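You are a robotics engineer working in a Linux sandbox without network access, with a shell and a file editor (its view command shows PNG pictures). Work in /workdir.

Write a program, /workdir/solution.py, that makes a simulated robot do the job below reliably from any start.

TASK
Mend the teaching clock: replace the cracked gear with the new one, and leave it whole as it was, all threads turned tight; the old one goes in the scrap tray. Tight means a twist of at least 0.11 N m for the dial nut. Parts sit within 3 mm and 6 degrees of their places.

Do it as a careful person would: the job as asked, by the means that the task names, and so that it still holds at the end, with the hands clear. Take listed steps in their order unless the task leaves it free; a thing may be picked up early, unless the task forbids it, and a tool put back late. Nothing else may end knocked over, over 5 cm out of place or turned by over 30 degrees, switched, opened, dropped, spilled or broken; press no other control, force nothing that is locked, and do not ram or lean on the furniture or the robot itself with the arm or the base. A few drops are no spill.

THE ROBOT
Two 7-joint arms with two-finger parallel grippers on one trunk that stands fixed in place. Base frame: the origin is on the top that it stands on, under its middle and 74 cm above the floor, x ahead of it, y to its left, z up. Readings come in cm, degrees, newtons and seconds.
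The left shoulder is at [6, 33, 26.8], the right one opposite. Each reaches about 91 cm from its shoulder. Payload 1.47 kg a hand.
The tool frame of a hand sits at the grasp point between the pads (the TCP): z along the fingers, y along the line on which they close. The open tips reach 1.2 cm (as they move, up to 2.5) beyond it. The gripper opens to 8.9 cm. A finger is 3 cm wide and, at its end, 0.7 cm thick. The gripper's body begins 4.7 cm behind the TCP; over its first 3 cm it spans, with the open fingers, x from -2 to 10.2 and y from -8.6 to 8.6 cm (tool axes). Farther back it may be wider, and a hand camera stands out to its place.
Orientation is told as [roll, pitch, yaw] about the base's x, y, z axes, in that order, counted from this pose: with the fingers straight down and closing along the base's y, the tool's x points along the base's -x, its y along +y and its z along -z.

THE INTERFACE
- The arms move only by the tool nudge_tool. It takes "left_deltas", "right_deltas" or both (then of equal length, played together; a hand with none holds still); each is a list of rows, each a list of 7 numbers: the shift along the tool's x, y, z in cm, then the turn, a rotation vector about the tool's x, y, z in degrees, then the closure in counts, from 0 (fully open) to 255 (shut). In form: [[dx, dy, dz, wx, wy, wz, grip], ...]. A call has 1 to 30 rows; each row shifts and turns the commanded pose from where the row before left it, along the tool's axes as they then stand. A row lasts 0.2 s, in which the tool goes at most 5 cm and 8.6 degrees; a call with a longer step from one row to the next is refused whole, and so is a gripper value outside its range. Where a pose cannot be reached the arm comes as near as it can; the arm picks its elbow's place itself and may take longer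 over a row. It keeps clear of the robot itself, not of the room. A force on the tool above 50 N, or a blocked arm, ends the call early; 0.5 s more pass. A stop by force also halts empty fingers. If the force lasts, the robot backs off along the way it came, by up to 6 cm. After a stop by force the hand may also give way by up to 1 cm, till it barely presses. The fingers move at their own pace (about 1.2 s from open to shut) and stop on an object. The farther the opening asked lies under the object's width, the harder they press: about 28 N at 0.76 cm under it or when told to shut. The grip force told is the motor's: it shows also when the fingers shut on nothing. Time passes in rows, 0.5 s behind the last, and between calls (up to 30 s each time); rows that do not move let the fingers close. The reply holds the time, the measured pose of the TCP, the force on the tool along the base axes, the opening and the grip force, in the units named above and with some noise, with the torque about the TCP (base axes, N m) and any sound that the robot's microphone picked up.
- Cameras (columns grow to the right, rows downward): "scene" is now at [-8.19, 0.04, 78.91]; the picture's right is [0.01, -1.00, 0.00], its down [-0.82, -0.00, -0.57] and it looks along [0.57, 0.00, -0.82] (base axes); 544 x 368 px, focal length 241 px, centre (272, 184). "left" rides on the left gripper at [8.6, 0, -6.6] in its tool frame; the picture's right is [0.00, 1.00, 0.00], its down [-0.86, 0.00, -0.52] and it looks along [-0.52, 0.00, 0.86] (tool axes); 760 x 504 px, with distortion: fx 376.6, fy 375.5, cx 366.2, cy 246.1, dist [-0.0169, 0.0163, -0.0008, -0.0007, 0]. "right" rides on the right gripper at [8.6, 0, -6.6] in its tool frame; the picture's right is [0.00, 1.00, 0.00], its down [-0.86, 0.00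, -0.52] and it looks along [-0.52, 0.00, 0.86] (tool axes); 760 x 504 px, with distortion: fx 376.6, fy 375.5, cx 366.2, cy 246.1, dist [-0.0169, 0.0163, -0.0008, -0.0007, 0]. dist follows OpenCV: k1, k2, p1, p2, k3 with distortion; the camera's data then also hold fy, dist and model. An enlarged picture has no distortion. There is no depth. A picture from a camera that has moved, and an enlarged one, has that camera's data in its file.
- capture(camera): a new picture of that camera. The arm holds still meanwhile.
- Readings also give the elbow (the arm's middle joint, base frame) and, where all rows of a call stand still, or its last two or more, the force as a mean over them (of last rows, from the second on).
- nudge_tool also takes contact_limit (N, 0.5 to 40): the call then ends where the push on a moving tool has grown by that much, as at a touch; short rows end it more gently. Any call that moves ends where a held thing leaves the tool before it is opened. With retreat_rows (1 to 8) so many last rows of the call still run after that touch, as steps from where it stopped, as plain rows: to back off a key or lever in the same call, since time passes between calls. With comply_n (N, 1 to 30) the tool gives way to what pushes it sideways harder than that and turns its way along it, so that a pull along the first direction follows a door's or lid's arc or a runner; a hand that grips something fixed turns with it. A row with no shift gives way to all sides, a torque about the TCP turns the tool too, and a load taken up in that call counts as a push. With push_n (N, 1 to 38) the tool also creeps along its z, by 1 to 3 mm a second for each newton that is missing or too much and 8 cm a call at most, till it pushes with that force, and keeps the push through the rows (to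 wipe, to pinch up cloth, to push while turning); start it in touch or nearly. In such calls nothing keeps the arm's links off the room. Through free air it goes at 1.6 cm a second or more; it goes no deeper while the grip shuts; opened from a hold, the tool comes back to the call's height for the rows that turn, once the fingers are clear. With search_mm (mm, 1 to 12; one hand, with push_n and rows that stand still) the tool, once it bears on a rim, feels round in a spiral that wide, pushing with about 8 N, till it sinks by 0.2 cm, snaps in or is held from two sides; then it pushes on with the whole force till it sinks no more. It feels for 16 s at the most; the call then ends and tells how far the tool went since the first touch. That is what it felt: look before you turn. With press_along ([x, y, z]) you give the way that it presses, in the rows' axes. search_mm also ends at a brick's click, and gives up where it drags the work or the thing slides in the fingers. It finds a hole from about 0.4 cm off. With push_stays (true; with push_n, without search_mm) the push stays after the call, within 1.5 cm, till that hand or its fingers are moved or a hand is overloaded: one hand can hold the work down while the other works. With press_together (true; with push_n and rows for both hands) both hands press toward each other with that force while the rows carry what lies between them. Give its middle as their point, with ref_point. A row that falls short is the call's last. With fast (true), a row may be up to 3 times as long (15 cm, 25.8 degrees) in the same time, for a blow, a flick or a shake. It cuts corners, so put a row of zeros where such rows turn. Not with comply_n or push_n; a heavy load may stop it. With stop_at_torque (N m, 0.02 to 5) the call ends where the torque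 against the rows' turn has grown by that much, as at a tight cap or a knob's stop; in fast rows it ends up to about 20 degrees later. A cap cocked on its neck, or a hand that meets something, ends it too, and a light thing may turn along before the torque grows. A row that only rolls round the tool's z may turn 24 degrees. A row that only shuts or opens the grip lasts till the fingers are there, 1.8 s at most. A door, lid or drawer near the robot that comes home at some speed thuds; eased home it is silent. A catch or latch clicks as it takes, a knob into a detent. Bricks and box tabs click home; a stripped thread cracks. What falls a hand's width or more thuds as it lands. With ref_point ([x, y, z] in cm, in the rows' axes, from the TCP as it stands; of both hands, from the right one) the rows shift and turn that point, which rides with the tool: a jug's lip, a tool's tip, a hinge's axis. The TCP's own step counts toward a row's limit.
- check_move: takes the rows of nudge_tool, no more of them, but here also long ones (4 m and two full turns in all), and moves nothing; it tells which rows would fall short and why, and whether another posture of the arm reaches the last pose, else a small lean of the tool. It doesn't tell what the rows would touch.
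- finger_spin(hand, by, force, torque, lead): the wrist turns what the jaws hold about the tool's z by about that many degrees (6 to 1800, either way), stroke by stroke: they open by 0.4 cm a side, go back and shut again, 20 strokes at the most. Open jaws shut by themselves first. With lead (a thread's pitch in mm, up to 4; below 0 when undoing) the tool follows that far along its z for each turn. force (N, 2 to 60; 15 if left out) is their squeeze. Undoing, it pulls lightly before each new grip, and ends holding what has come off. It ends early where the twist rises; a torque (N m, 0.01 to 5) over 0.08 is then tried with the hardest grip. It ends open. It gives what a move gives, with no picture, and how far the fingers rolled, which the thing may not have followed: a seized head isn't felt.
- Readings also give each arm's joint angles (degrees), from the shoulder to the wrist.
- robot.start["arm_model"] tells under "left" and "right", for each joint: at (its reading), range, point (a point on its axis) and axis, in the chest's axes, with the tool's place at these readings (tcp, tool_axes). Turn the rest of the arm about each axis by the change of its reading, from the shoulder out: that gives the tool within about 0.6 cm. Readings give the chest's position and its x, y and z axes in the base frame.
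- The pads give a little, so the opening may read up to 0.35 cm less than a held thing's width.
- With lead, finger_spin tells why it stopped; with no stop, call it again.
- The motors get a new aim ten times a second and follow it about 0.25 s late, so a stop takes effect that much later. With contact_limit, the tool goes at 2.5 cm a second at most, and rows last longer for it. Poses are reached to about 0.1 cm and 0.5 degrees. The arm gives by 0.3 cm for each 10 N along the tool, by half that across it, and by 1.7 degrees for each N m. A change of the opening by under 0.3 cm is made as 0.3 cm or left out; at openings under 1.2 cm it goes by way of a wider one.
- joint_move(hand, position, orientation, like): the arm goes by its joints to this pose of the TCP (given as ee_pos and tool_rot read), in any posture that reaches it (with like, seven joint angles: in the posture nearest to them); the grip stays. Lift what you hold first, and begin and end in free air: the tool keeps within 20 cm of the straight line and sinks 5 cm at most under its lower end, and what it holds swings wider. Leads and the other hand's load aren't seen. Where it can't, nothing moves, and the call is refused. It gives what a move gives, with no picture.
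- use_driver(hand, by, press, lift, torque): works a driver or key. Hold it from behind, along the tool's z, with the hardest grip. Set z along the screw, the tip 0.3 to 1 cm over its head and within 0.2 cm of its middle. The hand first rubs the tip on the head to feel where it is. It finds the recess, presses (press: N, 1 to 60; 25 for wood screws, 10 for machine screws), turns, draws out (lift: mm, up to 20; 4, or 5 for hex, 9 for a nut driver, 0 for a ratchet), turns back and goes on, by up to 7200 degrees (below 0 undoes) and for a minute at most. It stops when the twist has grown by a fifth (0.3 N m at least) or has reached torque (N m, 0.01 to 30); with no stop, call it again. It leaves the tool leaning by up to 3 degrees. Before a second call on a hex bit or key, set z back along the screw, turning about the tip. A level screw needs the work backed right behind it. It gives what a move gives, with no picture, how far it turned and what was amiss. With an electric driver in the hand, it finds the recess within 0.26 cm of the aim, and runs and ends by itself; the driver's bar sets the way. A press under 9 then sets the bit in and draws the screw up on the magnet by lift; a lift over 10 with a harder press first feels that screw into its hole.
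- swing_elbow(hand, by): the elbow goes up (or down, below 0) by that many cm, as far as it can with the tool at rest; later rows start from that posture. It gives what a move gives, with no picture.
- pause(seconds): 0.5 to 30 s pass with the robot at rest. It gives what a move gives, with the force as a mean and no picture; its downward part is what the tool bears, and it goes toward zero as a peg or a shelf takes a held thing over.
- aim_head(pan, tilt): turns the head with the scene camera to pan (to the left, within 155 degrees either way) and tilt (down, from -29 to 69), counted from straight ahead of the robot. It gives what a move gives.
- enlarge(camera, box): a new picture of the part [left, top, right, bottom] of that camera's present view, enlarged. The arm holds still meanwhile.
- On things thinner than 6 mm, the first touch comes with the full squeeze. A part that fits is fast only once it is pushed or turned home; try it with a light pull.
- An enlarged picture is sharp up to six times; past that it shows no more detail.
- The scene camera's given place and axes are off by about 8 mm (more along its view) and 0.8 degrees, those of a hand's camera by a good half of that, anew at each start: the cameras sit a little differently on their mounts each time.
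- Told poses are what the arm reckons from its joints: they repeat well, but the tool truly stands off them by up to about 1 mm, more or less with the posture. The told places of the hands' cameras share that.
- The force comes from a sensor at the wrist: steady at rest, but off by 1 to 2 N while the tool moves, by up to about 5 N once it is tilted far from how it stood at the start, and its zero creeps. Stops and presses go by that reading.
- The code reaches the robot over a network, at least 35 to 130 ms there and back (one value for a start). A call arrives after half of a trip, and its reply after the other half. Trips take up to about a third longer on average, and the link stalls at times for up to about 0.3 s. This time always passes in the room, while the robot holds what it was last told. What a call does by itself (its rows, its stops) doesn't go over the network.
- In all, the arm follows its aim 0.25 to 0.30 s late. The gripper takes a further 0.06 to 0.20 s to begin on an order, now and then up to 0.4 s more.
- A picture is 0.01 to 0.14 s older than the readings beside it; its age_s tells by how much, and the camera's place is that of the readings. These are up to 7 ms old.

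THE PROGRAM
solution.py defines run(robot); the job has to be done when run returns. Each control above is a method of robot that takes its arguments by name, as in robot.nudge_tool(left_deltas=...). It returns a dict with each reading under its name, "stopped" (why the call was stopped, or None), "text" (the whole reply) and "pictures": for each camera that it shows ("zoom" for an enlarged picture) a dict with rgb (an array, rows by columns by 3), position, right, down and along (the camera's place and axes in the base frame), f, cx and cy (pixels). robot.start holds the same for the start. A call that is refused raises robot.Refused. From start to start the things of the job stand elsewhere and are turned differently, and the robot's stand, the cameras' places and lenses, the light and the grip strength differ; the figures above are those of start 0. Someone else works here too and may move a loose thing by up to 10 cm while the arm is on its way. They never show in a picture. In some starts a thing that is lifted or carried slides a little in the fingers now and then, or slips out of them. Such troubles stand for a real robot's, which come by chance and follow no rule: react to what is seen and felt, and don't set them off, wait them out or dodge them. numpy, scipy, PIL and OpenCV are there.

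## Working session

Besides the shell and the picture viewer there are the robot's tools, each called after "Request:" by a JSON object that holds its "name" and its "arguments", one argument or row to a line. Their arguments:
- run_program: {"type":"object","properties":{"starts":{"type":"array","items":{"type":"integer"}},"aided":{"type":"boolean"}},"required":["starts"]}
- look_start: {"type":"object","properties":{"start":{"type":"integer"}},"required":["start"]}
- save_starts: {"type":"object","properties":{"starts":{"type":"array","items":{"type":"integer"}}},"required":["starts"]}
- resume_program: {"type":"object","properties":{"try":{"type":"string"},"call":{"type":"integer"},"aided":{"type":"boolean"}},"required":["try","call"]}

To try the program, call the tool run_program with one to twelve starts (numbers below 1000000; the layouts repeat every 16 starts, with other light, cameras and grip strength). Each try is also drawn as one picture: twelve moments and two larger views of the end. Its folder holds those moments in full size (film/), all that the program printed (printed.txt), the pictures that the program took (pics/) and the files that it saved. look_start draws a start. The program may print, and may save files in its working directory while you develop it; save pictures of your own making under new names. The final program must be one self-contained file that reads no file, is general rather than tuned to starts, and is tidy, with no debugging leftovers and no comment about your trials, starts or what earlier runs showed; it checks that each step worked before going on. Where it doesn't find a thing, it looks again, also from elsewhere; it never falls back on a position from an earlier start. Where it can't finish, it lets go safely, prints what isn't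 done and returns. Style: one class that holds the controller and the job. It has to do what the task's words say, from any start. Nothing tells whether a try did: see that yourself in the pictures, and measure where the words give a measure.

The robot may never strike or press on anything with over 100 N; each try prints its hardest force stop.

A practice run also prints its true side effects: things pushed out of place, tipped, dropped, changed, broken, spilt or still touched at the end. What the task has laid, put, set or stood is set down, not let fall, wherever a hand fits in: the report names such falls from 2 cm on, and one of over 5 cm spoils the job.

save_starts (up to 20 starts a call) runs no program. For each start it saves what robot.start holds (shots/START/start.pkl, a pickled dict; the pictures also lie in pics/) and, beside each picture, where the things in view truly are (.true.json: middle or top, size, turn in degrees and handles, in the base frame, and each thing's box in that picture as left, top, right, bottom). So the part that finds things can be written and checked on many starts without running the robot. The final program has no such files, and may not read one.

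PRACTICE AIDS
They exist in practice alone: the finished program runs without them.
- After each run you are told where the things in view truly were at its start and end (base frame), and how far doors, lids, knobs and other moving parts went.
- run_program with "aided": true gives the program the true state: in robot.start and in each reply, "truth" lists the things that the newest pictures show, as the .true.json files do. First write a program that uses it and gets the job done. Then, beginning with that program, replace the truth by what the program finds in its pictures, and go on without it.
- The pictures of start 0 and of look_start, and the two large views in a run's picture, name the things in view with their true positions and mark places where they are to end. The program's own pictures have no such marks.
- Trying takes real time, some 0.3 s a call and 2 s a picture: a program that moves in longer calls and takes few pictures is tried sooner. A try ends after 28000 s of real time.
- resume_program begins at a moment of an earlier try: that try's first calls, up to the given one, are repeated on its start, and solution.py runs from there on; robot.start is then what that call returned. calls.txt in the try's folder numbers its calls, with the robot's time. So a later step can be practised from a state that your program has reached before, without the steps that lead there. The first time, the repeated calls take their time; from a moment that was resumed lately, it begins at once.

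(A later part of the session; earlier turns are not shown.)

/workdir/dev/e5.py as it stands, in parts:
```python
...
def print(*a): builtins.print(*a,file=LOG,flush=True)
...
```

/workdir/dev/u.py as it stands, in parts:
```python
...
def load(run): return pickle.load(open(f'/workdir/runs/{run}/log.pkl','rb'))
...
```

```bash
cd /workdir; cat src/d_motion.py | sed -n 480,830p; cat src/z_dev.py
```

```text
                break
        if best[1] > 0.65:
            self.hold = (best[0][0] - position) @ axes, axes.T @ best[0][1]
        return view, best[1] > 0.65

    def lower(self, goal):
        """Sets the held part down at the goal; tells whether it came to rest there."""
        position, axes = self.holding_pose(goal, self.hold)
        self.move((np.r_[position[:2], self.tool()[0][2]], axes))
        self.move((position + UP * 3.2, axes))
        if not self.move((position + UP * 0.7, axes), 0.4, contact_limit=5):
            self.move((position - UP * 0.6, axes), 0.12, contact_limit=3)
        if self.held_pose()[0][2] > goal[0][2] + 1.1:
            self.rise()
            return False
        name, self.poses[self.held] = self.held, (np.r_[self.held_pose()[0][:2], goal[0][2]], goal[1])
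        self.let_go()
        pose, match = self.look_for(name, self.look(), self.poses[name], LYING)
        if match < 0.7:
            self.strays.add(name)
        else:
            self.poses[name] = pose
        return True

    def free_place(self, name, taken=()):
        """A pose on the bare board, close to the dial, with room for the part and the fingers."""
        part, axes = PARTS[name], self.seat(name)[1]
        points, room = self.bare
        room = room.copy()
        for x, y, radius, _ in [*self.obstacles(name), *[(*place[:2], 1.5, 0) for place in taken]]:
            room = np.minimum(room, np.hypot(points[..., 0] - x, points[..., 1] - y) - radius)
        lack = np.maximum(4.6 - room, 0)
        for x in np.arange(3, part.pointer[3] + 1, 1.0) if part.pointer else ():
            columns, rows = np.round(self.turn(UP * part.turn)[:2, 0] * x / 0.2).astype(int)
            lack = np.maximum(lack, 1.8 - np.roll(room, (-rows, -columns), (0, 1)))
        local, reach = self.in_clock(points), np.linalg.norm((points - self.shoulder())[..., :2], axis=-1)
        cost = (20 * lack + np.hypot(local[..., 0], local[..., 1]) + 2 * np.maximum(local[..., 1] - 2, 0)
                + 5 * np.maximum(abs(reach - 47) - 19, 0))
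        return points[np.unravel_index(cost.argmin(), cost.shape)], axes

    def park(self):
        """Lays the held part on the bare board."""
        taken = []
        for _ in range(4):
            position, axes = self.free_place(self.held, taken)
            if self.is_overturned(self.hold):
                position, axes = position + UP * PARTS[self.held].discs[-1][2], axes @ self.turn([180, 0, 0])
            axes = self.reachable_turn(position, axes)
            self.travel((np.r_[position[:2], TRAVEL_Z], self.holding_pose((position, axes), self.hold)[1]))
            self.check_hold()
            if self.lower((position, axes)):
                return
            taken.append(position)
        raise Trouble(f"there is no room to put the {self.held} down")

    def reachable_turn(self, position, axes):
        """The part's axes, turned no more than the wrist needs to put it there; a round part stays as it is."""
        if not PARTS[self.held].pointer:
            axes = self.turn(UP * (self.bearing(self.held_pose()[1][:, 0]) - self.bearing(axes[:, 0]))) @ axes
        obstacles = self.obstacles(self.held)

        def cost(turn):
            pose = self.holding_pose((position, self.turn(UP * turn) @ axes), self.hold)
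            return abs(turn) + 999 * (not self.reaches(pose)) + 100 * self.crowding(pose, 3.5, obstacles)

        return self.turn(UP * min(range(-180, 180, 10), key=cost)) @ axes

    def scrap(self):
        """Lays the held gear in the tray."""
        for height in (TRAVEL_Z, 24, 24):
            axes = self.reachable_turn(self.tray, np.eye(3))
            position, tool_axes = self.holding_pose((self.tray, axes), self.hold)
            self.travel((np.r_[position[:2], height], tool_axes))
            tray = self.find_tray([self.check_hold()[0]])
            if tray is None:
                continue
            self.tray = tray
            if self.lower((tray, self.reachable_turn(tray, np.eye(3)))):
                offset = self.in_clock(self.poses[OLD_GEAR][0]) - self.in_clock(tray)
                self.scrapped = OLD_GEAR not in self.strays and np.hypot(*offset[:2]) < 2
                return
        raise Trouble("the cracked gear could not be laid in the tray")

    # ------------------------------------------------------------------ work on the clock

    def inspect(self, name, view):
        """Pose of a part that ought to sit on its pin."""
        position, axes = self.seat(name)
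        axes = self.turn(UP * self.bearing(self.poses[name][1][:, 0])) if PARTS[name].pointer else axes
        axes = axes @ self.turn([0, 4 * (name == MINUTE), 0])
        best = self.look_for(name, view, (position, axes), SEATED, covered=True)
        if best[1] < 0.7:
            others = [(position + UP * height, axes) for height in (0.8, 1.6)]
            for blob in self.blobs(view, name)[:1] if PARTS[name].pointer else ():
                heading = self.bearing(self.on_plane(view, blob.far, position[2] + PARTS[name].pointer[5]) - position)
                others.append((position, self.turn(UP * heading)))
            for pose in others:
                found = self.look_for(name, view, pose, SEATED, covered=True)
                best = found if found[1] > best[1] + 0.05 else best
        return best

    def check_clock(self):
        """Looks at the parts on the clock and notes those that do not sit right."""
        view = self.look()
        self.follow_dial(view)
        for name in self.stack:
            (position, axes), match = self.inspect(name, view)
            place = self.seat(name)[0]
            if match > 0.5:
                self.poses[name] = position, axes
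            if name == self.stack[-1] and (match < 0.5 or abs(position[2] - place[2]) > 0.27) or abs(self.askew(name)) > 5:
                self.misfits.add(name)

    def askew(self, name):
        """By how much a hand on the clock points off its place."""
        turn = self.bearing(self.poses[name][1][:, 0]) - self.bearing(self.seat(name)[1][:, 0])
        return self.wrap(turn) if PARTS[name].pointer else 0

    def true_up(self, name):
        """Turns the hand that was just put on until it points right."""
        for _ in range(4):
            if abs(self.askew(name)) < 2.2 or not self.close_on(name, self.approach(name, self.seat(name))):
                return
            position, axes = self.held_pose()
            self.move(self.holding_pose((position, self.turn(-UP * self.askew(name)) @ axes), self.hold))
            self.let_go()
            self.misfits.discard(name)
            self.check_clock()

    def line_up(self, goal):
        """Brings the held part's bore right over its pin; tells whether the hold allows it."""
        name = self.held
        for _ in range(3):
            view, seen = self.check_hold()
            self.follow_dial(view)
            position = np.r_[self.seat(name)[0][:2], PARTS[name].pin + 0.25]
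            pose = self.holding_pose((position, goal), self.hold)
            if not seen or not self.reaches(pose) or self.tilt(-pose[1][:, 2]) > 25:
                return False
            near = np.linalg.norm(pose[0] - self.tool()[0]) < 0.4
            if near:
                self.settle(pose, 0.04)
                break
            self.settle((np.r_[pose[0][:2], max(pose[0][2], self.tool()[0][2] - 0.3)], pose[1]), 0.2)
            self.move(pose)
        return True

    def slide_on(self, name):
        """Slides the held gear or hand down its pin onto its seat."""
        part, (place, upright) = PARTS[name], self.seat(name)
        position, axes = self.holding_pose((place, upright), self.hold)
        if not self.reaches((position, axes)):
            return False
        self.travel((np.r_[position[:2], TRAVEL_Z], axes))
        away = self.turn(UP * self.dial[2])[:, 1] * (-1 if name == NEW_GEAR else 1)
        on_pin, misses = False, 0
        for attempt in range(9):
            if not on_pin and not self.line_up(upright):
                return False
            self.shift(UP * (place[2] - 0.3 - self.held_pose()[0][2]), 0.16, contact_limit=4)
            height = self.held_pose()[0][2]
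            if height < place[2] + 0.25:
                return True
            if height > part.pin - 0.3 and misses >= 2 or on_pin and attempt > 4:
                self.play([np.zeros(6)] * 3, push_n=7, search_mm=3)
            elif on_pin:
                self.shift(UP * 0.1 + away * 0.07)
            on_pin = self.held_pose()[0][2] < part.pin - 0.3
            if not on_pin:
                misses += 1
                self.shift(UP * 0.35)
        return False

    def regrip_nut(self, roll, height):
        """Opens the fingers, rolls the wrist back and grips the nut anew, the tips at that height."""
        self.held = None
        self.jaws(4.0)
        self.stroke(roll - self.roll_of(self.tool()))
        self.move(self.rolled(self.on_clock(0, 0, height + TIP), roll))
        if abs(self.jaws(0) - PARTS[NUT].grips[0][0]) > 0.35:
            raise Slipped("the nut is not on the arbor")

    def nut_is_free(self):
        """Pulls lightly at the gripped nut."""
        start = self.tool()[0][2]
        for needed in (0.1, 0.28):
            self.play([[0, 0, -0.11, 0, 0, 0]] * 2)
            if self.tool()[0][2] - start < needed:
                return False
        return True

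    def unscrew(self):
        """Turns the nut off the arbor and lifts it."""
        self.aim_jaws(4.0)
        self.travel(self.rolled(self.on_clock(0, 0, TRAVEL_Z), -WRIST_RANGE))
        view = self.look()
        self.follow_dial(view)
        (position, _), match = self.inspect(NUT, view)
        if match < 0.6:
            raise Trouble("the nut is not to be seen on the arbor")
        bottom = max(position[2], PARTS[NUT].seat[2])
        pose = self.rolled(self.on_clock(0, 0, bottom + 0.2 + TIP), -WRIST_RANGE)
        self.settle((pose[0] + UP * 2.6, pose[1]), 0.12)
        self.move(pose, 0.4, contact_limit=6)
        self.twist, rise = 0.0, PITCH * 2 * WRIST_RANGE / 360
        for _ in range(14):
            self.regrip_nut(-WRIST_RANGE, min(bottom, 7.95) + 0.15)
            self.stroke(2 * WRIST_RANGE, rise=rise)
            bottom += rise
            if self.nut_is_free():
                self.held, self.hold = NUT, self.grasp(NUT, 0)
                return self.lift()
        raise Trouble("the nut does not come off")

    def screw_on(self):
        """Starts the held nut on the arbor and turns it down until it bears."""
        place, axes = self.rolled(self.seat(NUT)[0], WRIST_RANGE)
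        heading = self.bearing(axes[:, 1]) - self.bearing(self.holding_pose((place, np.eye(3)), self.hold)[1][:, 1])
        upright = self.turn(UP * heading)
        position, axes = self.holding_pose((place, upright), self.hold)
        if self.tilt(-axes[:, 2]) > 6:
            return False
        self.travel((np.r_[position[:2], TRAVEL_Z], axes))
        for attempt in range(4):
            if not self.line_up(upright) or self.tilt(-self.tool()[1][:, 2]) > 6:
                return False
            self.shift(-UP * 1.0, 0.1, contact_limit=4)
            if attempt == 3:
                self.play([np.zeros(6)] * 3, push_n=6, search_mm=2)
            if self.held_pose()[0][2] < PARTS[NUT].pin - 0.1 or attempt == 3:
                break
            self.shift(UP * 0.35)
        self.shift(-UP * 0.1)
        self.stack.append(NUT)
        self.poses[NUT] = self.seat(NUT)
        self.held, sink = None, PITCH * 2 * WRIST_RANGE / 360
        for count in range(14):
            bears = self.stroke(-WRIST_RANGE - self.roll_of(self.tool()), 23 if count < 6 else 10, -sink, stop_at_torque=0.07)
            if bears and self.tighten():
                return True
            self.regrip_nut(WRIST_RANGE, 7.5)
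        return True

    def twist_reading(self):
        self.play([np.zeros(6)] * 2)
        return self.reading("moment")[2]

    def tighten(self):
        """Turns the nut on in small steps, reading the twist; tells whether it took any."""
        self.jaws(4.0)
        self.stroke(60 - self.roll_of(self.tool()))
        self.move(self.rolled(self.on_clock(0, 0, 7.4 + TIP), 60))
        zero = self.twist_reading()
        self.jaws(0)
        self.twist = 0.0
        for step in range(60):
            self.play([[0, 0, 0, 0, 0, 3 if self.twist < 0.1 else 1.5], np.zeros(6), np.zeros(6)])
            self.twist = self.reading("moment")[2] - zero
            if self.twist > TIGHTEN_TO or step > 30 and self.twist < 0.05:
                break
        return self.twist > TIGHT + 0.02

    # ------------------------------------------------------------------ the job

    def put_away(self, name):
        """Takes a part off the clock, or from wherever it lies, and lays it aside."""
        if name == NUT and name in self.stack:
            self.unscrew()
        else:
            self.take(name, (self.tray, self.seat(name)[1]) if name == OLD_GEAR else self.free_place(name))
        if name == OLD_GEAR:
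            self.scrap()
        else:
            self.park()

    def put_on(self, name):
        """Takes a part and mounts it; a part that will not go on as it is held is laid down again."""
        self.take(name, self.seat(name))
        if not (self.screw_on() if name == NUT else self.slide_on(name)):
            self.shift(UP * max(TRAVEL_Z - self.tool()[0][2], 0.1), 0.4, contact_limit=10)
            return self.park()
        if name not in self.stack:
            self.stack.append(name)
        self.poses[name] = self.seat(name)
        self.let_go()
        self.check_clock()
        self.true_up(name)
        if name == NUT and self.twist < TIGHT + 0.02:
            self.misfits.add(NUT)

    def next_step(self):
        """Does what the clock needs next; tells whether there was anything to do."""
        goal = [NEW_GEAR, HOUR, MINUTE, NUT]
        sound = self.stack == goal[:len(self.stack)] and not self.misfits
        wanted = goal[len(self.stack)] if sound and len(self.stack) < len(goal) else None
        in_the_way = sorted(self.strays - {wanted} - set(self.stack))
        if in_the_way:
            self.put_away(in_the_way[0])
        elif not sound:
            self.put_away(self.stack[-1])
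        elif not self.scrapped:
            self.put_away(OLD_GEAR)
        elif wanted:
            self.put_on(wanted)
        else:
            return False
        return True

    def note_loss(self):
        """Opens the empty fingers and marks the part that got away."""
        name, self.held = self.held, None
        if name:
            self.poses[name] = self.tool()[0], self.poses[name][1]
            self.strays.add(name)
            self.misfits.discard(name)
            self.stack = [other for other in self.stack if other != name]
        self.jaws(max(4.0, self.reading("opening") + 1.3))

    def withdraw(self):
        """Lays down whatever is still held and takes the hand clear."""
        for step in (lambda: self.held and self.park(), lambda: self.let_go(4.5), lambda: self.rise(28)):
            try:
                step()
            except (Trouble, self.robot.Refused):
                self.held = None

    def mend(self):
        try:
            self.find_clock()
            self.choose_arm()
            self.survey()
            for _ in range(30):
                try:
                    if not self.next_step():
                        print(f"The clock is mended; the nut took {self.twist:.2f} N m.")
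                        break
                except Slipped:
                    self.note_loss()
            else:
                raise Trouble("too many steps went wrong")
        except (Trouble, self.robot.Refused) as trouble:
            missing = [name for name in (NEW_GEAR, HOUR, MINUTE, NUT) if name not in self.stack or name in self.misfits]
            print(f"Not finished: {trouble}. Not mounted rightly: {', '.join(missing) or 'nothing'}. "
                  f"The cracked gear is {'' if self.scrapped else 'not '}in the tray.")
        self.withdraw()


def run(robot):
    ClockMender(robot).mend()


# ---- development tracing (not part of the final program)
import pickle as _pickle, time as _time, traceback as _tb, functools as _ft
_LOG = open("log.txt", "w"); _STATES = {}; _VIEWS = []; _DEPTH = [0]; _N = [0]
def _fmt(m, x):
    if isinstance(x, tuple) and len(x) == 2 and isinstance(x[1], np.ndarray) and x[1].shape == (3, 3) and np.linalg.norm(x[0]) < 6: return "hold" + str(np.round(x[0], 2)) + str(np.round(Rotation.from_matrix(x[1]).as_euler("xyz", degrees=True)))
    if isinstance(x, tuple) and len(x) == 2 and isinstance(x[1], np.ndarray) and x[1].shape == (3, 3):
        if m.dial is None: return str(np.round(x[0], 2))
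        e = Rotation.from_matrix(m.turn(-UP * m.dial[2]) @ x[1]).as_euler("xyz", degrees=True)
        return "<%.2f %.2f %.2f|%.1f %.1f %.1f>" % (*m.in_clock(x[0]), *e)
    if isinstance(x, (tuple, list)): return "(" + ",".join(_fmt(m, y) for y in x[:4]) + ")"
    if isinstance(x, np.ndarray): return str(np.round(x, 2)) if x.size < 7 else "arr"
    if isinstance(x, (float, np.floating)): return "%.2f" % x
    if isinstance(x, SimpleNamespace): return "v%s" % getattr(x, "n", "")
    return str(x)
def _say(*a): print(" " * _DEPTH[0], *a, sep="", file=_LOG, flush=True)
def _trace(name, big):
    f = getattr(ClockMender, name)
    @_ft.wraps(f)
    def g(m, *a, **k):
        head = "%s(%s)" % (name, ",".join(_fmt(m, x) for x in a))
        if name in ("put_away", "put_on", "note_loss"): _STATES[_N[0]] = _pickle.dumps({a: b for a, b in m.__dict__.items() if a not in ("robot", "state") and not callable(b)})
        if big: _say("> t=%.0f #%d " % (m.state["t"], _N[0]), head); _DEPTH[0] += 1
        try: r = f(m, *a, **k)
        except Exception as e:
            if big: _DEPTH[0] -= 1
            _say("! ", name, " ", repr(e)); raise
        if big: _DEPTH[0] -= 1
        extra = ""
        if name == "check_hold": extra = " hold %s %s at %s" % (np.round(m.hold[0], 2), np.round(Rotation.from_matrix(m.hold[1] @ np.diag([1., -1, -1])).as_rotvec(degrees=True), 1), _fmt(m, m.held_pose()))
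        if name in ("follow_dial", "calibrate", "find_clock"): extra = " dial %s" % np.round(m.dial, 2) + (" mount %s" % np.round(m.mount, 2) if name == "calibrate" else "")
        if name == "tighten": extra = " twist %.3f" % m.twist
        if name == "check_clock": extra = " misfits %s" % m.misfits
        if r is not None or extra: _say("= ", name if big else head, " ", _fmt(m, r), extra)
        return r
    setattr(ClockMender, name, g)
for _n in "find_clock choose_arm survey search approach close_on lift lower park scrap check_clock line_up slide_on unscrew screw_on tighten put_away put_on note_loss withdraw turn_over tip_over true_up offer pinch take_back".split():
    if hasattr(ClockMender, _n): _trace(_n, True)
for _n in "calibrate find_tray follow_dial look_for any_pose check_hold free_place nut_is_free".split(): _trace(_n, False)
_call = ClockMender.call
def _traced_call(m, control, **k):
    _N[0] += 1
    r = _call(m, control, **k); h = m.hand
    if control not in ("capture", "enlarge", "check_move"):
        rows = k.get(h + "_deltas", []); opts = {a: b for a, b in k.items() if "deltas" not in a and a not in ("position", "orientation", "like", "hand")}
        snd = r["text"].split("sound")[-1][:60].replace("\n", " ") if "sound" in r["text"] else ""
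        _say(". #%d t=%.1f n%d %s %s roll %.0f F%s Mz %.2f op %.2f q%s %s %s" % (_N[0], r["t"], len(rows), "".join("%s=%s" % (a[:4], b) for a, b in opts.items()), _fmt(m, m.tool()), m.roll_of(m.tool()),
             m.reading("wrist_force"), m.reading("moment")[2], m.reading("opening"), h[0] + ",".join("%.0f" % q for q in m.reading("joint angles")), ("STOP " + r["stopped"].split("): ")[-1][:38]) if r["stopped"] else "", snd))
    return r
ClockMender.call = _traced_call
_view_of = ClockMender.view_of
def _traced_view(m, picture, on_hand):
    v = _view_of(m, picture, on_hand); v.n = len(_VIEWS)
    _VIEWS.append(dict(picture=picture, on_hand=on_hand, tool=v.tool, opening=v.opening, dial=m.dial, mount=m.mount, white=m.white, held=m.held, hold=m.hold, truth=m.state.get("truth"), call=_N[0], hand=m.hand))
    return v
ClockMender.view_of = _traced_view
def run(robot):
    t0 = _time.time()
    try: (globals().get("dev_main") or (lambda r: ClockMender(r).mend()))(robot)
    except Exception: _say(_tb.format_exc()); print(_tb.format_exc()[-600:])
    _say("wall %.0f" % (_time.time() - t0)); _pickle.dump(_VIEWS, open("log.pkl", "wb")); _pickle.dump(_STATES, open("states.pkl", "wb"))
```

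```bash
cd /workdir; ls runs; ls runs/014_start26; grep -n "#239" runs/014_start26/log.txt | head; wc -l runs/014_start26/log.txt
```

```text
002_start9
003_start11
004_start2
006_start2
007_start2
008_start2
009_start1
009_start12
009_start5
009_start8
010_start0
010_start1
010_start12
010_start2
010_start3
010_start4
010_start6
010_start8
011_start0
011_start2
011_start3
011_start8
012_start2
013_start2
014_start16
014_start17
014_start20
014_start21
014_start22
014_start23
014_start24
014_start26
014_start28
014_start29
014_start30
014_start31
calls.txt
film
film.png
log.pkl
log.txt
pics
printed.txt
solution.py
states.pkl
352:   . #239 t=318.3 n3  <-15.21 -3.74 14.98|180.0 0.2 15.8> roll 0 F[-0.1, 0.0, 0.7] Mz -0.02 op 8.80 qr-46,-50,55,154,43,67,-35  
457 runs/014_start26/log.txt
```

```bash
cd /workdir; sed -n 300,457p runs/014_start26/log.txt | cut -c1-190
```

```text
 = close_on True
 > t=286 #209 lift()
  . #210 t=286.7 n3 cont=7 <16.33 1.52 4.74|179.2 0.7 89.5> roll 77 F[-0.4, -0.6, -0.3] Mz -0.01 op 2.20 qr-23,48,42,90,-38,56,-55  
  . #211 t=287.9 n3  <16.28 1.49 13.19|179.3 0.6 89.5> roll 77 F[-0.3, -0.4, -0.3] Mz -0.01 op 2.20 qr-24,41,46,87,-32,65,-58  
 > t=288 #211 slide_on(minute hand)
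  . #212 t=289.9 n6  <-0.07 0.03 13.14|179.8 0.1 89.9> roll 75 F[-0.5, -0.2, 0.5] Mz -0.01 op 2.20 qr-52,9,65,129,-12,47,-66  
  > t=290 #212 line_up(arr)
   = check_hold() (v45,True) hold [-0.04  0.06  2.69] [-0.1  0.7 -0.1] at <-0.01 -0.01 10.45|-0.3 -0.6 89.9>
   = follow_dial(v45) None dial [ 50.21 -23.76  -3.22]
   . #215 t=290.9 n1  <0.07 0.12 11.29|179.9 0.6 90.0> roll 75 F[0.0, -0.6, 0.3] Mz 0.00 op 2.20 qr-49,13,62,130,-17,46,-62  
   = check_hold() (v47,True) hold [-0.06  0.03  2.72] [-0.5  0.9  0. ] at <0.10 0.03 8.57|-0.6 -0.3 90.0>
   = follow_dial(v47) None dial [ 50.21 -23.78  -3.24]
   . #218 t=291.9 n1  <-0.04 0.17 11.26|-179.6 1.0 90.0> roll 75 F[-0.1, -0.4, -0.1] Mz -0.01 op 2.20 qr-48,14,62,129,-18,46,-61  
   . #219 t=292.7 n1  <-0.04 0.05 11.25|-179.6 1.0 90.0> roll 75 F[-0.2, -0.5, 0.1] Mz -0.01 op 2.20 qr-48,14,62,129,-18,46,-62  
   . #220 t=293.5 n1  <0.07 0.06 11.27|-179.0 0.9 90.5> roll 75 F[-0.2, -0.4, 0.2] Mz -0.01 op 2.20 qr-48,14,61,128,-18,47,-62  
   . #221 t=294.3 n1  <-0.05 0.05 11.27|-179.7 0.5 89.9> roll 75 F[-0.4, -0.7, -0.1] Mz -0.01 op 2.20 qr-49,13,62,129,-17,46,-62  
   . #222 t=295.1 n1  <-0.03 0.15 11.26|-179.6 1.0 90.0> roll 75 F[-0.1, -0.5, 0.6] Mz -0.01 op 2.20 qr-48,14,62,129,-18,46,-61  
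  = line_up True
  . #223 t=299.4 n18 cont=4 <0.02 0.11 8.73|-179.6 1.0 90.0> roll 75 F[-0.9, -0.6, 0.9] Mz -0.01 op 2.20 qr-44,18,57,130,-23,44,-58 STOP the force on the tool changed by as mu 
 = slide_on True
 . #224 t=300.6 n1  <0.02 0.11 8.72|-179.5 1.0 90.0> roll 75 F[-0.7, -0.7, -0.1] Mz -0.01 op 3.48 qr-44,18,57,130,-23,44,-58  
 . #225 t=301.6 n2  <-0.01 0.14 11.53|-179.6 1.0 89.9> roll 75 F[-0.6, -0.8, 0.3] Mz -0.02 op 3.48 qr-48,13,62,129,-17,47,-62  
 > t=302 #225 check_clock()
  = follow_dial(v49) None dial [ 50.23 -23.74  -3.21]
  = look_for(new gear,v49,<-0.00 -4.20 2.80|0.0 0.0 0.0>,(0.04,0.04,0.40,1.50)) (<0.01 -4.20 2.79|0.7 -0.7 0.8>,0.79)
  = look_for(hour hand,v49,<0.00 0.00 3.82|0.0 0.0 -0.0>,(0.04,0.04,0.40,1.50)) (<0.00 0.02 3.85|2.4 0.4 0.8>,0.92)
  = look_for(minute hand,v49,<0.00 0.00 5.98|-0.0 4.0 90.0>,(0.04,0.04,0.40,1.50)) (<0.00 -0.03 6.07|-0.6 4.4 89.2>,0.90)
 = check_clock None misfits set()
 > t=302 #226 true_up(minute hand)
> t=302 #226 put_on(dial nut)
 > t=302 #226 approach(dial nut,<0.00 0.00 7.20|0.0 0.0 0.0>)
  . #227 t=303.3 n1  <-0.01 0.15 13.17|-179.6 1.0 90.0> roll 75 F[0.0, -0.3, 0.1] Mz -0.02 op 4.20 qr-50,10,63,128,-13,49,-65  
  . #228 t=305.2 n6  <-15.71 -3.92 13.19|179.9 1.0 83.1> roll 67 F[-0.3, -0.4, -0.2] Mz -0.01 op 4.20 qr-33,-39,47,158,32,56,-93  
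  . #229 t=306.4 n3  <-15.72 -4.02 6.36|179.9 1.0 82.6> roll 67 F[-0.8, -0.3, 0.2] Mz -0.01 op 4.20 qr-38,-25,57,163,35,37,-91  
  = look_for(dial nut,v50,<-15.71 -4.02 0.81|0.9 0.3 157.8>,(0.60,0.60,0.04,2)) (<-15.72 -4.03 0.81|0.3 1.1 156.8>,0.95)
 = approach hold[0.   0.   2.75][-180.    0.  -75.]
 > t=306 #230 close_on(dial nut,hold[0.   0.   2.75][-180.    0.  -75.])
  . #231 t=307.3 n1  <-15.76 -3.95 5.95|178.7 0.5 81.6> roll 66 F[-0.3, -0.6, 0.2] Mz -0.01 op 4.20 qr-37,-25,58,164,36,35,-91  
  . #232 t=309.1 n6 cont=5 <-15.82 -4.02 3.53|179.4 0.5 82.1> roll 67 F[-0.3, -0.6, 0.1] Mz -0.01 op 4.20 qr-42,-17,63,164,33,27,-89  
  . #233 t=310.5 n1  <-15.78 -3.91 3.52|179.3 0.5 82.2> roll 67 F[0.2, -0.8, 0.6] Mz -0.01 op 2.68 qr-42,-17,63,164,32,27,-89  
 = close_on True
 > t=310 #233 lift()
  . #234 t=311.9 n3 cont=7 <-15.81 -3.91 4.77|179.3 0.5 82.2> roll 67 F[-0.2, -0.1, 0.0] Mz -0.01 op 0.00 qr-39,-21,60,164,34,31,-90 STOP the held thing left the tool; the comm 
 ! lift Slipped('a part slipped out of the fingers')
! put_on Slipped('a part slipped out of the fingers')
> t=312 #234 note_loss()
 . #235 t=313.3 n1  <-15.82 -3.92 4.77|179.3 0.5 82.2> roll 67 F[-0.4, 0.2, 0.2] Mz -0.01 op 4.00 qr-39,-21,60,164,34,31,-90  
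> t=313 #235 put_on(dial nut)
 > t=313 #235 approach(dial nut,<0.00 0.00 7.20|0.0 0.0 0.0>)
  > t=313 #235 search(dial nut)
   . #236 t=314.4 n3  <-15.85 -3.91 13.25|179.1 0.3 82.1> roll 66 F[-0.2, -0.6, 0.7] Mz -0.02 op 8.80 qr-31,-40,46,159,33,55,-92  
   . #237 t=316.8 n9  <-12.70 -3.02 21.90|179.9 0.2 15.6> roll -0 F[0.0, -0.4, 0.1] Mz -0.02 op 8.80 qr-49,-48,50,143,36,76,-33  
   . #239 t=318.3 n3  <-15.21 -3.74 14.98|180.0 0.2 15.8> roll 0 F[-0.1, 0.0, 0.7] Mz -0.02 op 8.80 qr-46,-50,55,154,43,67,-35  
   . #242 t=321.8 n14  <-15.79 -3.42 15.03|179.9 0.0 126.6> roll 110 F[0.3, -0.7, 0.4] Mz -0.02 op 8.80 qr-23,-37,36,158,25,56,-130  
   . #245 t=328.0 n27  <-15.61 -4.24 15.04|-180.0 -0.1 -95.1> roll -110 F[-0.2, -0.2, 0.3] Mz -0.01 op 8.80 qr-56,-65,61,154,53,79,65  
   = any_pose(dial nut,((v52,v53,v),(v54,v55,v),(v56,v57,v))) (<-15.58 -3.61 1.38|-29.3 -20.3 132.7>,0.88)
  = search <-15.58 -3.61 1.38|-29.3 -20.3 132.7>
  . #248 t=331.7 n4  <-16.41 -5.88 13.16|-174.9 22.9 -97.3> roll -111 F[-0.2, -0.7, 0.2] Mz -0.01 op 4.20 qr-58,-56,50,165,66,76,49  
  . #249 t=333.3 n3  <-16.43 -5.98 6.68|-175.1 22.9 -96.7> roll -111 F[-0.2, -0.4, 0.5] Mz -0.01 op 4.20 qr-49,-32,52,168,71,50,44  
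  = look_for(dial nut,v58,<-15.58 -3.61 1.38|-29.3 -20.3 132.7>,(0.60,0.60,0.04,2)) (<-15.67 -3.81 1.35|-29.0 -19.4 133.1>,0.79)
 = approach hold[-0.11 -0.    3.05][171.   8. 134.]
 > t=333 #250 close_on(dial nut,hold[-0.11 -0.    3.05][171.   8. 134.])
  . #251 t=335.4 n7 cont=5 <-16.03 -4.99 4.23|-174.7 21.8 -96.6> roll -112 F[-0.1, -0.4, 0.5] Mz -0.01 op 4.20 qr-44,-20,52,168,74,36,42  
  . #252 t=337.0 n1  <-16.19 -5.02 4.20|-174.7 21.8 -96.6> roll -112 F[-0.6, -0.3, 0.2] Mz -0.03 op 0.00 qr-44,-20,52,168,74,36,42 STOP the held thing left the tool; the comm 
 ! close_on Slipped('a part slipped out of the fingers')
! put_on Slipped('a part slipped out of the fingers')
> t=337 #252 note_loss()
 . #253 t=338.6 n1  <-16.08 -5.03 4.23|-174.7 21.8 -96.6> roll -112 F[0.0, -0.3, 0.5] Mz -0.01 op 4.00 qr-44,-20,52,168,74,36,42  
> t=339 #253 put_on(dial nut)
 > t=339 #253 approach(dial nut,<0.00 0.00 7.20|0.0 0.0 0.0>)
  . #254 t=339.9 n3  <-16.14 -5.02 13.20|-174.5 21.7 -96.6> roll -112 F[0.0, -0.8, 0.5] Mz 0.00 op 4.00 qr-40,-46,39,166,58,62,58  
  . #255 t=341.1 n3  <-16.31 -6.48 13.13|175.6 28.3 -113.0> roll -122 F[-0.3, -0.5, 0.6] Mz -0.03 op 4.00 qr-46,-39,35,165,57,66,64  
  . #256 t=342.3 n3  <-16.33 -6.47 6.34|176.0 28.3 -112.6> roll -122 F[0.0, -0.5, -0.1] Mz -0.01 op 4.00 qr-48,-23,43,167,67,48,53  
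  = look_for(dial nut,v59,<-15.67 -3.81 1.35|-29.0 -19.4 133.1>,(0.60,0.60,0.04,2)) (<-15.16 -4.21 1.36|-28.5 -19.7 140.3>,0.19)
  > t=342 #257 search(dial nut)
   . #258 t=344.1 n3  <-16.41 -6.47 13.21|176.3 28.1 -112.7> roll -122 F[-0.1, -0.4, 0.5] Mz -0.01 op 8.80 qr-45,-41,34,165,57,65,64  
   . #259 t=348.5 n19  <-12.57 -2.90 22.05|-179.9 -0.1 15.9> roll 0 F[-0.4, -0.4, 0.2] Mz -0.02 op 8.80 qr-24,-34,32,144,19,67,-17  
   . #261 t=350.2 n5  <-1.66 -4.82 15.05|180.0 -0.1 9.5> roll 0 F[0.2, 0.1, 0.4] Mz -0.01 op 8.80 qr-37,-4,43,134,3,49,-3  
   . #264 t=353.8 n14  <-2.39 -4.71 15.00|179.9 0.0 119.6> roll 110 F[-0.2, -0.7, 0.0] Mz -0.01 op 8.80 qr-28,-5,34,135,4,49,-113  
   . #267 t=360.0 n27  <-2.14 -5.28 14.99|179.8 -0.2 -101.6> roll -110 F[0.0, -0.2, 0.1] Mz -0.02 op 8.80 qr-42,-5,47,134,4,49,107  
   = any_pose(dial nut,((v61,v62,v),(v63,v64,v))) (<-0.39 -5.42 3.54|39.0 -5.7 1.2>,0.63)
   . #269 t=365.0 n14  <-12.55 -3.60 15.06|179.9 -0.1 15.5> roll 1 F[-0.6, 0.3, 0.0] Mz -0.01 op 8.80 qr-17,-26,29,153,16,52,-13  
   . #272 t=368.5 n14  <-13.13 -3.38 15.02|180.0 0.1 125.3> roll 110 F[0.2, -0.4, 0.9] Mz -0.02 op 8.80 qr3,-25,9,154,5,50,-114  
   . #275 t=374.6 n27  <-12.95 -4.01 15.07|-180.0 0.3 -96.7> roll -111 F[0.0, -0.2, 0.6] Mz -0.01 op 8.80 qr-39,-36,48,152,32,58,85  
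   = any_pose(dial nut,((v66,v67,v),(v68,v69,v),(v70,v71,v))) (<-12.88 -3.42 1.33|29.8 -0.0 -12.0>,0.88)
  = search <-12.88 -3.42 1.33|29.8 -0.0 -12.0>
  . #278 t=381.4 n18  <-11.77 -5.79 13.12|-154.4 3.8 23.9> roll 12 F[-0.8, -0.5, 0.3] Mz -0.07 op 4.12 qr-17,-8,11,143,25,63,-42  
  . #279 t=382.6 n3  <-11.74 -5.77 6.76|-154.3 3.9 23.4> roll 11 F[-0.5, -0.1, 0.5] Mz -0.05 op 4.12 qr-16,1,12,146,28,52,-45  
  = look_for(dial nut,v72,<-12.88 -3.42 1.33|29.8 -0.0 -12.0>,(0.60,0.60,0.04,2)) (<-12.91 -3.53 1.29|29.0 -4.4 -33.0>,0.86)
 = approach hold[0.24 0.   3.22][-170.   17.   32.]
 > t=383 #280 close_on(dial nut,hold[0.24 0.   3.22][-170.   17.   32.])
  . #281 t=384.0 n3  <-13.06 -5.70 6.50|-157.7 0.3 2.0> roll -9 F[-0.5, -0.2, 0.3] Mz -0.04 op 4.12 qr-15,-9,13,158,41,39,-35  
  . #282 t=386.0 n7 cont=5 <-13.08 -4.76 4.30|-157.7 0.3 2.2> roll -11 F[-0.5, -0.9, 0.6] Mz -0.04 op 4.12 qr-13,-4,14,158,45,34,-38  
  . #283 t=387.4 n1  <-13.07 -4.78 4.32|-157.7 0.3 2.2> roll -11 F[-0.4, -0.4, 1.3] Mz -0.02 op 0.00 qr-13,-4,14,158,45,34,-38  
  . #284 t=388.8 n1  <-13.06 -4.76 4.28|-157.6 0.3 2.2> roll -11 F[-0.5, -0.5, 0.2] Mz -0.04 op 4.12 qr-13,-4,14,158,45,34,-38  
  . #285 t=389.8 n2  <-13.01 -5.91 6.91|-157.6 0.2 2.2> roll -9 F[-0.6, -0.4, 0.6] Mz -0.05 op 4.12 qr-15,-10,12,158,40,40,-35  
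 = close_on False
 > t=390 #285 approach(dial nut,<0.00 0.00 7.20|0.0 0.0 0.0>)
  . #286 t=391.1 n3  <-13.04 -5.88 13.24|-157.7 0.2 2.1> roll -9 F[-0.1, -0.7, 0.5] Mz -0.02 op 4.12 qr-19,-22,13,156,35,53,-28  
  . #287 t=392.3 n3  <-12.97 -5.30 13.10|-163.3 -3.7 15.5> roll 5 F[-0.8, -0.5, 0.0] Mz -0.05 op 4.12 qr-16,-22,15,156,30,51,-35  
  . #288 t=393.5 n3  <-13.20 -5.45 6.99|-163.1 -4.5 15.6> roll 5 F[-1.0, -0.2, 0.0] Mz -0.05 op 4.12 qr-14,-12,15,160,36,37,-42  
  = look_for(dial nut,v73,<-12.91 -3.53 1.29|29.0 -4.4 -33.0>,(0.60,0.60,0.04,2)) (<-12.83 -2.55 1.24|30.1 -7.3 -42.1>,0.89)
 = approach hold[ 0.24 -0.    3.22][-166.   14.   47.]
 > t=394 #289 close_on(dial nut,hold[ 0.24 -0.    3.22][-166.   14.   47.])
  . #290 t=394.6 n2  <-13.43 -4.17 6.74|-164.6 -7.1 6.5> roll -6 F[0.0, -0.5, 0.6] Mz -0.01 op 4.12 qr-11,-15,18,164,44,29,-35  
  . #291 t=395.4 n1  <-13.65 -4.01 6.52|-165.1 -6.8 6.5> roll -6 F[-0.6, -0.3, 0.9] Mz -0.03 op 4.12 qr-10,-15,19,165,43,28,-34  
  . #292 t=396.2 n1  <-13.53 -4.16 6.63|-164.6 -7.0 7.0> roll -5 F[-0.2, -0.7, 0.2] Mz -0.01 op 4.12 qr-11,-15,18,164,44,29,-36  
  . #293 t=398.2 n7 cont=5 <-13.30 -3.46 4.27|-164.6 -6.9 6.5> roll -7 F[-0.5, -0.3, 0.5] Mz -0.03 op 4.12 qr-8,-8,19,164,49,23,-39  
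  . #294 t=399.8 n1  <-13.25 -3.54 4.34|-164.7 -7.0 6.4> roll -7 F[0.4, -2.1, 3.5] Mz -0.02 op 0.00 qr-8,-8,19,164,49,23,-39  
  . #295 t=401.2 n1  <-13.25 -3.50 4.28|-164.6 -7.0 6.5> roll -7 F[-0.3, -0.4, 0.1] Mz -0.02 op 4.20 qr-8,-8,19,164,50,22,-40  
  . #296 t=402.3 n2  <-13.55 -4.25 6.92|-164.7 -7.0 6.5> roll -6 F[-0.5, -0.7, 0.7] Mz -0.03 op 4.20 qr-10,-16,18,164,43,29,-35  
 = close_on False
 > t=402 #296 approach(dial nut,<0.00 0.00 7.20|0.0 0.0 0.0>)
  . #297 t=403.6 n3  <-13.49 -4.29 13.25|-164.7 -7.1 6.4> roll -6 F[-0.1, -0.7, 0.7] Mz -0.01 op 4.20 qr-13,-29,17,162,34,45,-27  
  . #298 t=404.4 n1  <-13.60 -4.27 13.10|-164.6 -7.0 6.5> roll -6 F[-0.4, 0.2, 0.3] Mz -0.03 op 4.20 qr-13,-29,17,162,35,45,-27  
  . #299 t=405.6 n3  <-13.55 -4.22 6.99|-164.9 -6.4 7.1> roll -5 F[-0.3, -0.7, 0.7] Mz -0.01 op 4.20 qr-10,-16,17,164,41,30,-34  
  = look_for(dial nut,v74,<-12.83 -2.55 1.24|30.1 -7.3 -42.1>,(0.60,0.60,0.04,2)) (<-12.89 -1.45 1.23|33.0 -10.2 -54.4>,0.90)
  . #301 t=407.0 n3  <-13.65 -4.19 13.29|-165.0 -6.7 6.9> roll -5 F[-0.2, -0.9, 0.2] Mz -0.01 op 4.20 qr-14,-29,18,162,35,46,-27  
  . #302 t=408.0 n2  <-14.39 -2.43 13.16|-173.1 -13.7 8.9> roll -7 F[-0.5, -0.6, 0.5] Mz 0.00 op 4.20 qr-10,-38,26,168,36,37,-20  
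  . #303 t=409.2 n3  <-14.40 -2.35 6.95|-173.0 -13.6 8.8> roll -7 F[-0.3, -0.3, 0.4] Mz -0.01 op 4.20 qr-5,-20,27,171,45,18,-27  
  = look_for(dial nut,v75,<-12.89 -1.45 1.23|33.0 -10.2 -54.4>,(0.60,0.60,0.04,2)) (<-12.79 -1.57 1.22|32.1 -11.4 -61.2>,0.89)
 = approach hold[ 0.24 -0.    3.22][-163.   10.   62.]
 > t=409 #304 close_on(dial nut,hold[ 0.24 -0.    3.22][-163.   10.   62.])
  . #305 t=410.3 n2  <-14.31 -2.17 6.64|-174.7 -13.6 2.6> roll -14 F[-0.2, -0.4, 0.8] Mz 0.00 op 4.20 qr-9,-20,33,171,42,15,-15  
  . #306 t=412.3 n7 cont=5 <-13.70 -1.93 4.30|-174.7 -13.6 2.6> roll -14 F[-0.6, -0.1, 0.2] Mz -0.02 op 4.20 qr-7,-10,33,169,44,6,-18  
  . #307 t=413.9 n1  <-13.76 -2.00 4.48|-174.9 -13.1 2.5> roll -14 F[-3.6, -3.8, 10.4] Mz 0.04 op 0.00 qr-9,-11,34,169,42,8,-16  
  . #308 t=415.9 n1  <-13.80 -2.00 4.50|-174.9 -13.1 2.6> roll -14 F[0.0, -0.3, 0.5] Mz 0.00 op 4.12 qr-9,-11,34,170,42,8,-16  
  . #309 t=416.9 n2  <-14.37 -2.29 6.96|-175.0 -13.3 2.5> roll -14 F[-0.3, -0.6, 0.8] Mz 0.01 op 4.12 qr-9,-21,33,171,40,16,-14  
 = close_on False
 > t=417 #309 approach(dial nut,<0.00 0.00 7.20|0.0 0.0 0.0>)
  . #310 t=418.2 n3  <-14.41 -2.26 13.23|-175.0 -13.4 2.5> roll -14 F[-0.2, -0.8, 0.5] Mz 0.01 op 4.12 qr-11,-38,30,168,34,36,-9  
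  . #311 t=419.0 n1  <-14.38 -2.19 13.23|-174.5 -13.5 2.4> roll -14 F[0.0, -0.2, 0.7] Mz -0.01 op 4.12 qr-10,-38,30,168,34,36,-10  
  . #312 t=420.2 n3  <-14.36 -2.21 6.95|-174.5 -13.4 2.4> roll -14 F[-0.3, -0.3, 1.0] Mz -0.01 op 4.12 qr-8,-21,32,171,40,16,-14  
  = look_for(dial nut,v76,<-12.79 -1.57 1.22|32.1 -11.4 -61.2>,(0.60,0.60,0.04,2)) (<-12.79 -1.42 1.22|33.0 -10.9 -59.2>,0.33)
  > t=420 #313 search(dial nut)
   . #314 t=422.1 n3  <-14.42 -2.23 13.22|-174.9 -13.5 2.5> roll -14 F[-0.5, -0.5, 0.3] Mz -0.01 op 8.84 qr-11,-39,31,168,34,36,-10  
   . #315 t=423.4 n4  <-9.73 -0.62 22.00|-179.7 0.2 18.0> roll -0 F[-0.3, -0.2, 0.0] Mz -0.02 op 8.84 qr-19,-25,31,139,14,64,-12  
   . #317 t=424.7 n3  <-12.61 0.08 14.98|179.9 -0.2 20.7> roll -0 F[0.0, -0.2, 0.2] Mz -0.01 op 8.84 qr-17,-25,34,151,18,51,-14  
   . #320 t=428.2 n14  <-13.32 0.19 14.97|179.9 0.0 131.8> roll 110 F[-0.4, -0.7, 0.6] Mz -0.02 op 8.84 qr4,-23,15,152,7,50,-116  
   . #323 t=434.4 n27  <-13.12 -0.59 14.98|179.9 -0.2 -90.2> roll -110 F[-0.7, -0.4, 0.1] Mz -0.01 op 8.84 qr-38,-36,53,151,34,58,83  
   = any_pose(dial nut,((v78,v79,v),(v80,v81,v),(v82,v83,v))) (<-12.88 0.10 1.38|33.9 -6.4 -5.3>,0.86)
  = search <-12.88 0.10 1.38|33.9 -6.4 -5.3>
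  . #326 t=438.6 n6  <-14.20 -2.17 13.19|-157.4 14.1 -63.0> roll -87 F[-0.6, -0.7, 0.8] Mz -0.01 op 4.16 qr-19,-38,28,169,59,43,31  
  . #327 t=440.0 n3  <-14.22 -2.12 6.56|-157.5 14.1 -62.5> roll -86 F[-0.6, -0.8, 1.1] Mz -0.01 op 4.16 qr-15,-19,30,168,77,26,13  
  = look_for(dial nut,v84,<-12.88 0.10 1.38|33.9 -6.4 -5.3>,(0.60,0.60,0.04,2)) (<-12.84 -0.17 1.31|39.0 -5.9 0.3>,0.85)
 = approach hold[-0.11 -0.    3.05][-170.   -6.  -61.]
 > t=440 #328 close_on(dial nut,hold[-0.11 -0.    3.05][-170.   -6.  -61.])
  . #329 t=441.2 n2  <-13.80 -2.89 5.98|-154.8 18.4 -56.4> roll -81 F[-0.4, -0.2, 0.6] Mz -0.02 op 4.16 qr-19,-14,24,166,75,33,1  
  . #330 t=443.3 n7 cont=5 <-13.46 -1.95 4.41|-154.7 18.4 -56.0> roll -82 F[-0.7, -0.2, 1.3] Mz 0.01 op 4.16 qr-17,-8,25,164,82,29,-4 STOP the force on the tool changed by as mu 
  . #331 t=444.1 n1  <-13.46 -1.96 4.44|-155.0 18.8 -56.2> roll -83 F[-1.0, -0.6, 1.2] Mz -0.02 op 4.20 qr-17,-8,25,164,80,30,-3  
  . #332 t=445.1 n2  <-14.07 -3.28 6.74|-155.1 18.7 -56.2> roll -81 F[-0.5, -0.2, 0.5] Mz -0.04 op 4.16 qr-19,-16,22,166,72,35,4  
 = close_on False
! put_on Trouble('the dial nut could not be gripped')
> t=445 #332 withdraw()
 . #333 t=446.4 n1  <-14.05 -3.27 6.74|-155.1 18.7 -56.2> roll -81 F[-0.2, -0.4, 0.5] Mz -0.02 op 4.56 qr-19,-16,22,166,72,35,4  
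 . #334 t=447.4 n2  <-14.60 -4.65 9.21|-155.1 18.7 -56.2> roll -78 F[-0.4, -0.2, 0.7] Mz -0.03 op 4.56 qr-22,-25,20,168,63,42,10  
 . #335 t=449.4 n7  <-14.66 -4.80 28.05|-155.1 18.7 -56.3> roll -78 F[-0.6, -0.4, 1.0] Mz -0.03 op 4.56 qr-28,-48,12,151,41,77,34  
wall 1553
```

```bash
cd /workdir/dev; export OMP_NUM_THREADS=1; cat sv.py; cat n0.py; python sv.py a.png 3 0.8 014_start26:53,55,57,58,67,72,73,74,75; python - <<'E'
import pickle
V=pickle.load(open('/workdir/runs/014_start26/log.pkl','rb'))
for i in (50,53,58,67,72,73,75,84):
    t=V[i]['truth']
    for x in t or []:
        if 'nut' in str(x.get('name')): print(i,x)
E
```

```text
# show views: sv.py out cols scale run:idx,idx run:idx
from u import *
import sys
ims=[]
for a in sys.argv[4:]:
    r,ix=a.split(':'); L=load(r)
    for i in ix.split(','):
        im=L[int(i)]['picture']['rgb'].copy(); cv2.putText(im,r[4:]+' v'+i,(5,25),0,.8,(255,255,0),2); ims.append(im)
save(sys.argv[1],tile(ims,int(sys.argv[2]),float(sys.argv[3])))
from u import *
import sys,time,types
S=types.ModuleType('S'); exec(open('/workdir/dev/final.py').read(),S.__dict__)
class V(S.ClockMender):
    def __init__(s,run):
        s.L=load(run); st=int(run.split('start')[1])%16
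        S.ClockMender.__init__(s,types.SimpleNamespace(start=pickle.load(open(f'/workdir/shots/{st}/start.pkl','rb'))))
    def tool(s): return s._t
    def reading(s,k): return s._o
    def v(s,i):
        l=s.L[i]; s._t=l['tool']; s._o=l['opening']; s.dial=l['dial']; s.mount=l['mount']; s.white=l['white']; s.hand=l['hand']
        return s.view_of(l['picture'],l['on_hand'])
    def f(s,x):
        e=Rot.from_matrix(s.turn(-S.UP*s.dial[2])@x[1]).as_euler('xyz',degrees=True)
        return "<%.2f %.2f %.2f|%.0f %.1f %.0f>"%(*s.in_clock(x[0]),*e)
    def tr(s,i,n):
        t=[t for t in (s.L[i]['truth'] or []) if t['name']==n and 'centre' in t]
        return t[0] if t else None
    def draw(s,v,n,pose,col=(255,255,0),im=None):
        im=v.rgb.astype(np.uint8).copy() if im is None else im
        r,c=np.mgrid[:im.shape[0],:im.shape[1]].reshape(2,-1); o,d=s.rays(v,np.c_[c,r].astype(float))
        m=(s.outline_gap(n,pose,o,d)<0).reshape(im.shape[:2]).astype(np.uint8)
        im[(cv2.dilate(m,np.ones((3,3)))-m)>0]=col; return im
50 {'name': 'minute hand', 'centre': [50.5, -19.8, 6.2], 'size': [10.3, 2.2, 1.1], 'yaw': 86.0, 'tilt': 6, 'foot_top_z': [5.1, 7.3]}
50 {'name': 'dial nut', 'centre': [34.3, -26.9, 1.4], 'size': [2.8, 2.8, 1.2], 'yaw': 152.0, 'tilt': 0, 'foot_top_z': [0.8, 2.0]}
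53 {'name': 'minute hand', 'centre': [50.5, -19.8, 6.2], 'size': [10.3, 2.2, 1.1], 'yaw': 86.0, 'tilt': 6, 'foot_top_z': [5.1, 7.3]}
53 {'name': 'dial nut', 'centre': [34.4, -26.8, 1.4], 'size': [2.8, 2.8, 1.2], 'yaw': 151.0, 'tilt': 0, 'foot_top_z': [0.8, 2.0]}
58 {'name': 'minute hand', 'centre': [50.5, -19.8, 6.2], 'size': [10.3, 2.2, 1.1], 'yaw': 86.0, 'tilt': 6, 'foot_top_z': [5.1, 7.3]}
58 {'name': 'dial nut', 'centre': [34.4, -26.8, 1.4], 'size': [2.8, 2.8, 1.2], 'yaw': 151.0, 'tilt': 0, 'foot_top_z': [0.8, 2.0]}
67 {'name': 'minute hand', 'centre': [50.5, -19.8, 6.2], 'size': [10.3, 2.2, 1.1], 'yaw': 86.0, 'tilt': 6, 'foot_top_z': [5.1, 7.2]}
67 {'name': 'dial nut', 'centre': [37.1, -26.7, 1.4], 'size': [2.8, 2.8, 1.2], 'yaw': 115.0, 'tilt': 0, 'foot_top_z': [0.8, 2.0]}
72 {'name': 'minute hand', 'centre': [50.5, -19.8, 6.2], 'size': [10.3, 2.2, 1.1], 'yaw': 86.0, 'tilt': 6, 'foot_top_z': [5.1, 7.2]}
72 {'name': 'dial nut', 'centre': [37.1, -26.7, 1.4], 'size': [2.8, 2.8, 1.2], 'yaw': 115.0, 'tilt': 0, 'foot_top_z': [0.8, 2.0]}
73 {'name': 'minute hand', 'centre': [50.5, -19.8, 6.2], 'size': [10.3, 2.2, 1.1], 'yaw': 86.0, 'tilt': 6, 'foot_top_z': [5.1, 7.2]}
73 {'name': 'dial nut', 'centre': [37.2, -25.8, 1.4], 'size': [2.8, 2.8, 1.2], 'yaw': 112.0, 'tilt': 0, 'foot_top_z': [0.8, 2.0]}
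75 {'name': 'minute hand', 'centre': [50.5, -19.8, 6.2], 'size': [10.3, 2.2, 1.1], 'yaw': 86.0, 'tilt': 6, 'foot_top_z': [5.1, 7.2]}
75 {'name': 'dial nut', 'centre': [37.2, -24.6, 1.4], 'size': [2.8, 2.8, 1.2], 'yaw': 127.0, 'tilt': 0, 'foot_top_z': [0.8, 2.0]}
84 {'name': 'minute hand', 'centre': [50.6, -19.7, 6.2], 'size': [10.3, 2.2, 1.1], 'yaw': 86.0, 'tilt': 6, 'foot_top_z': [5.1, 7.2]}
84 {'name': 'dial nut', 'centre': [37.3, -23.2, 1.4], 'size': [2.8, 2.8, 1.2], 'yaw': 146.0, 'tilt': 0, 'foot_top_z': [0.8, 2.0]}
```

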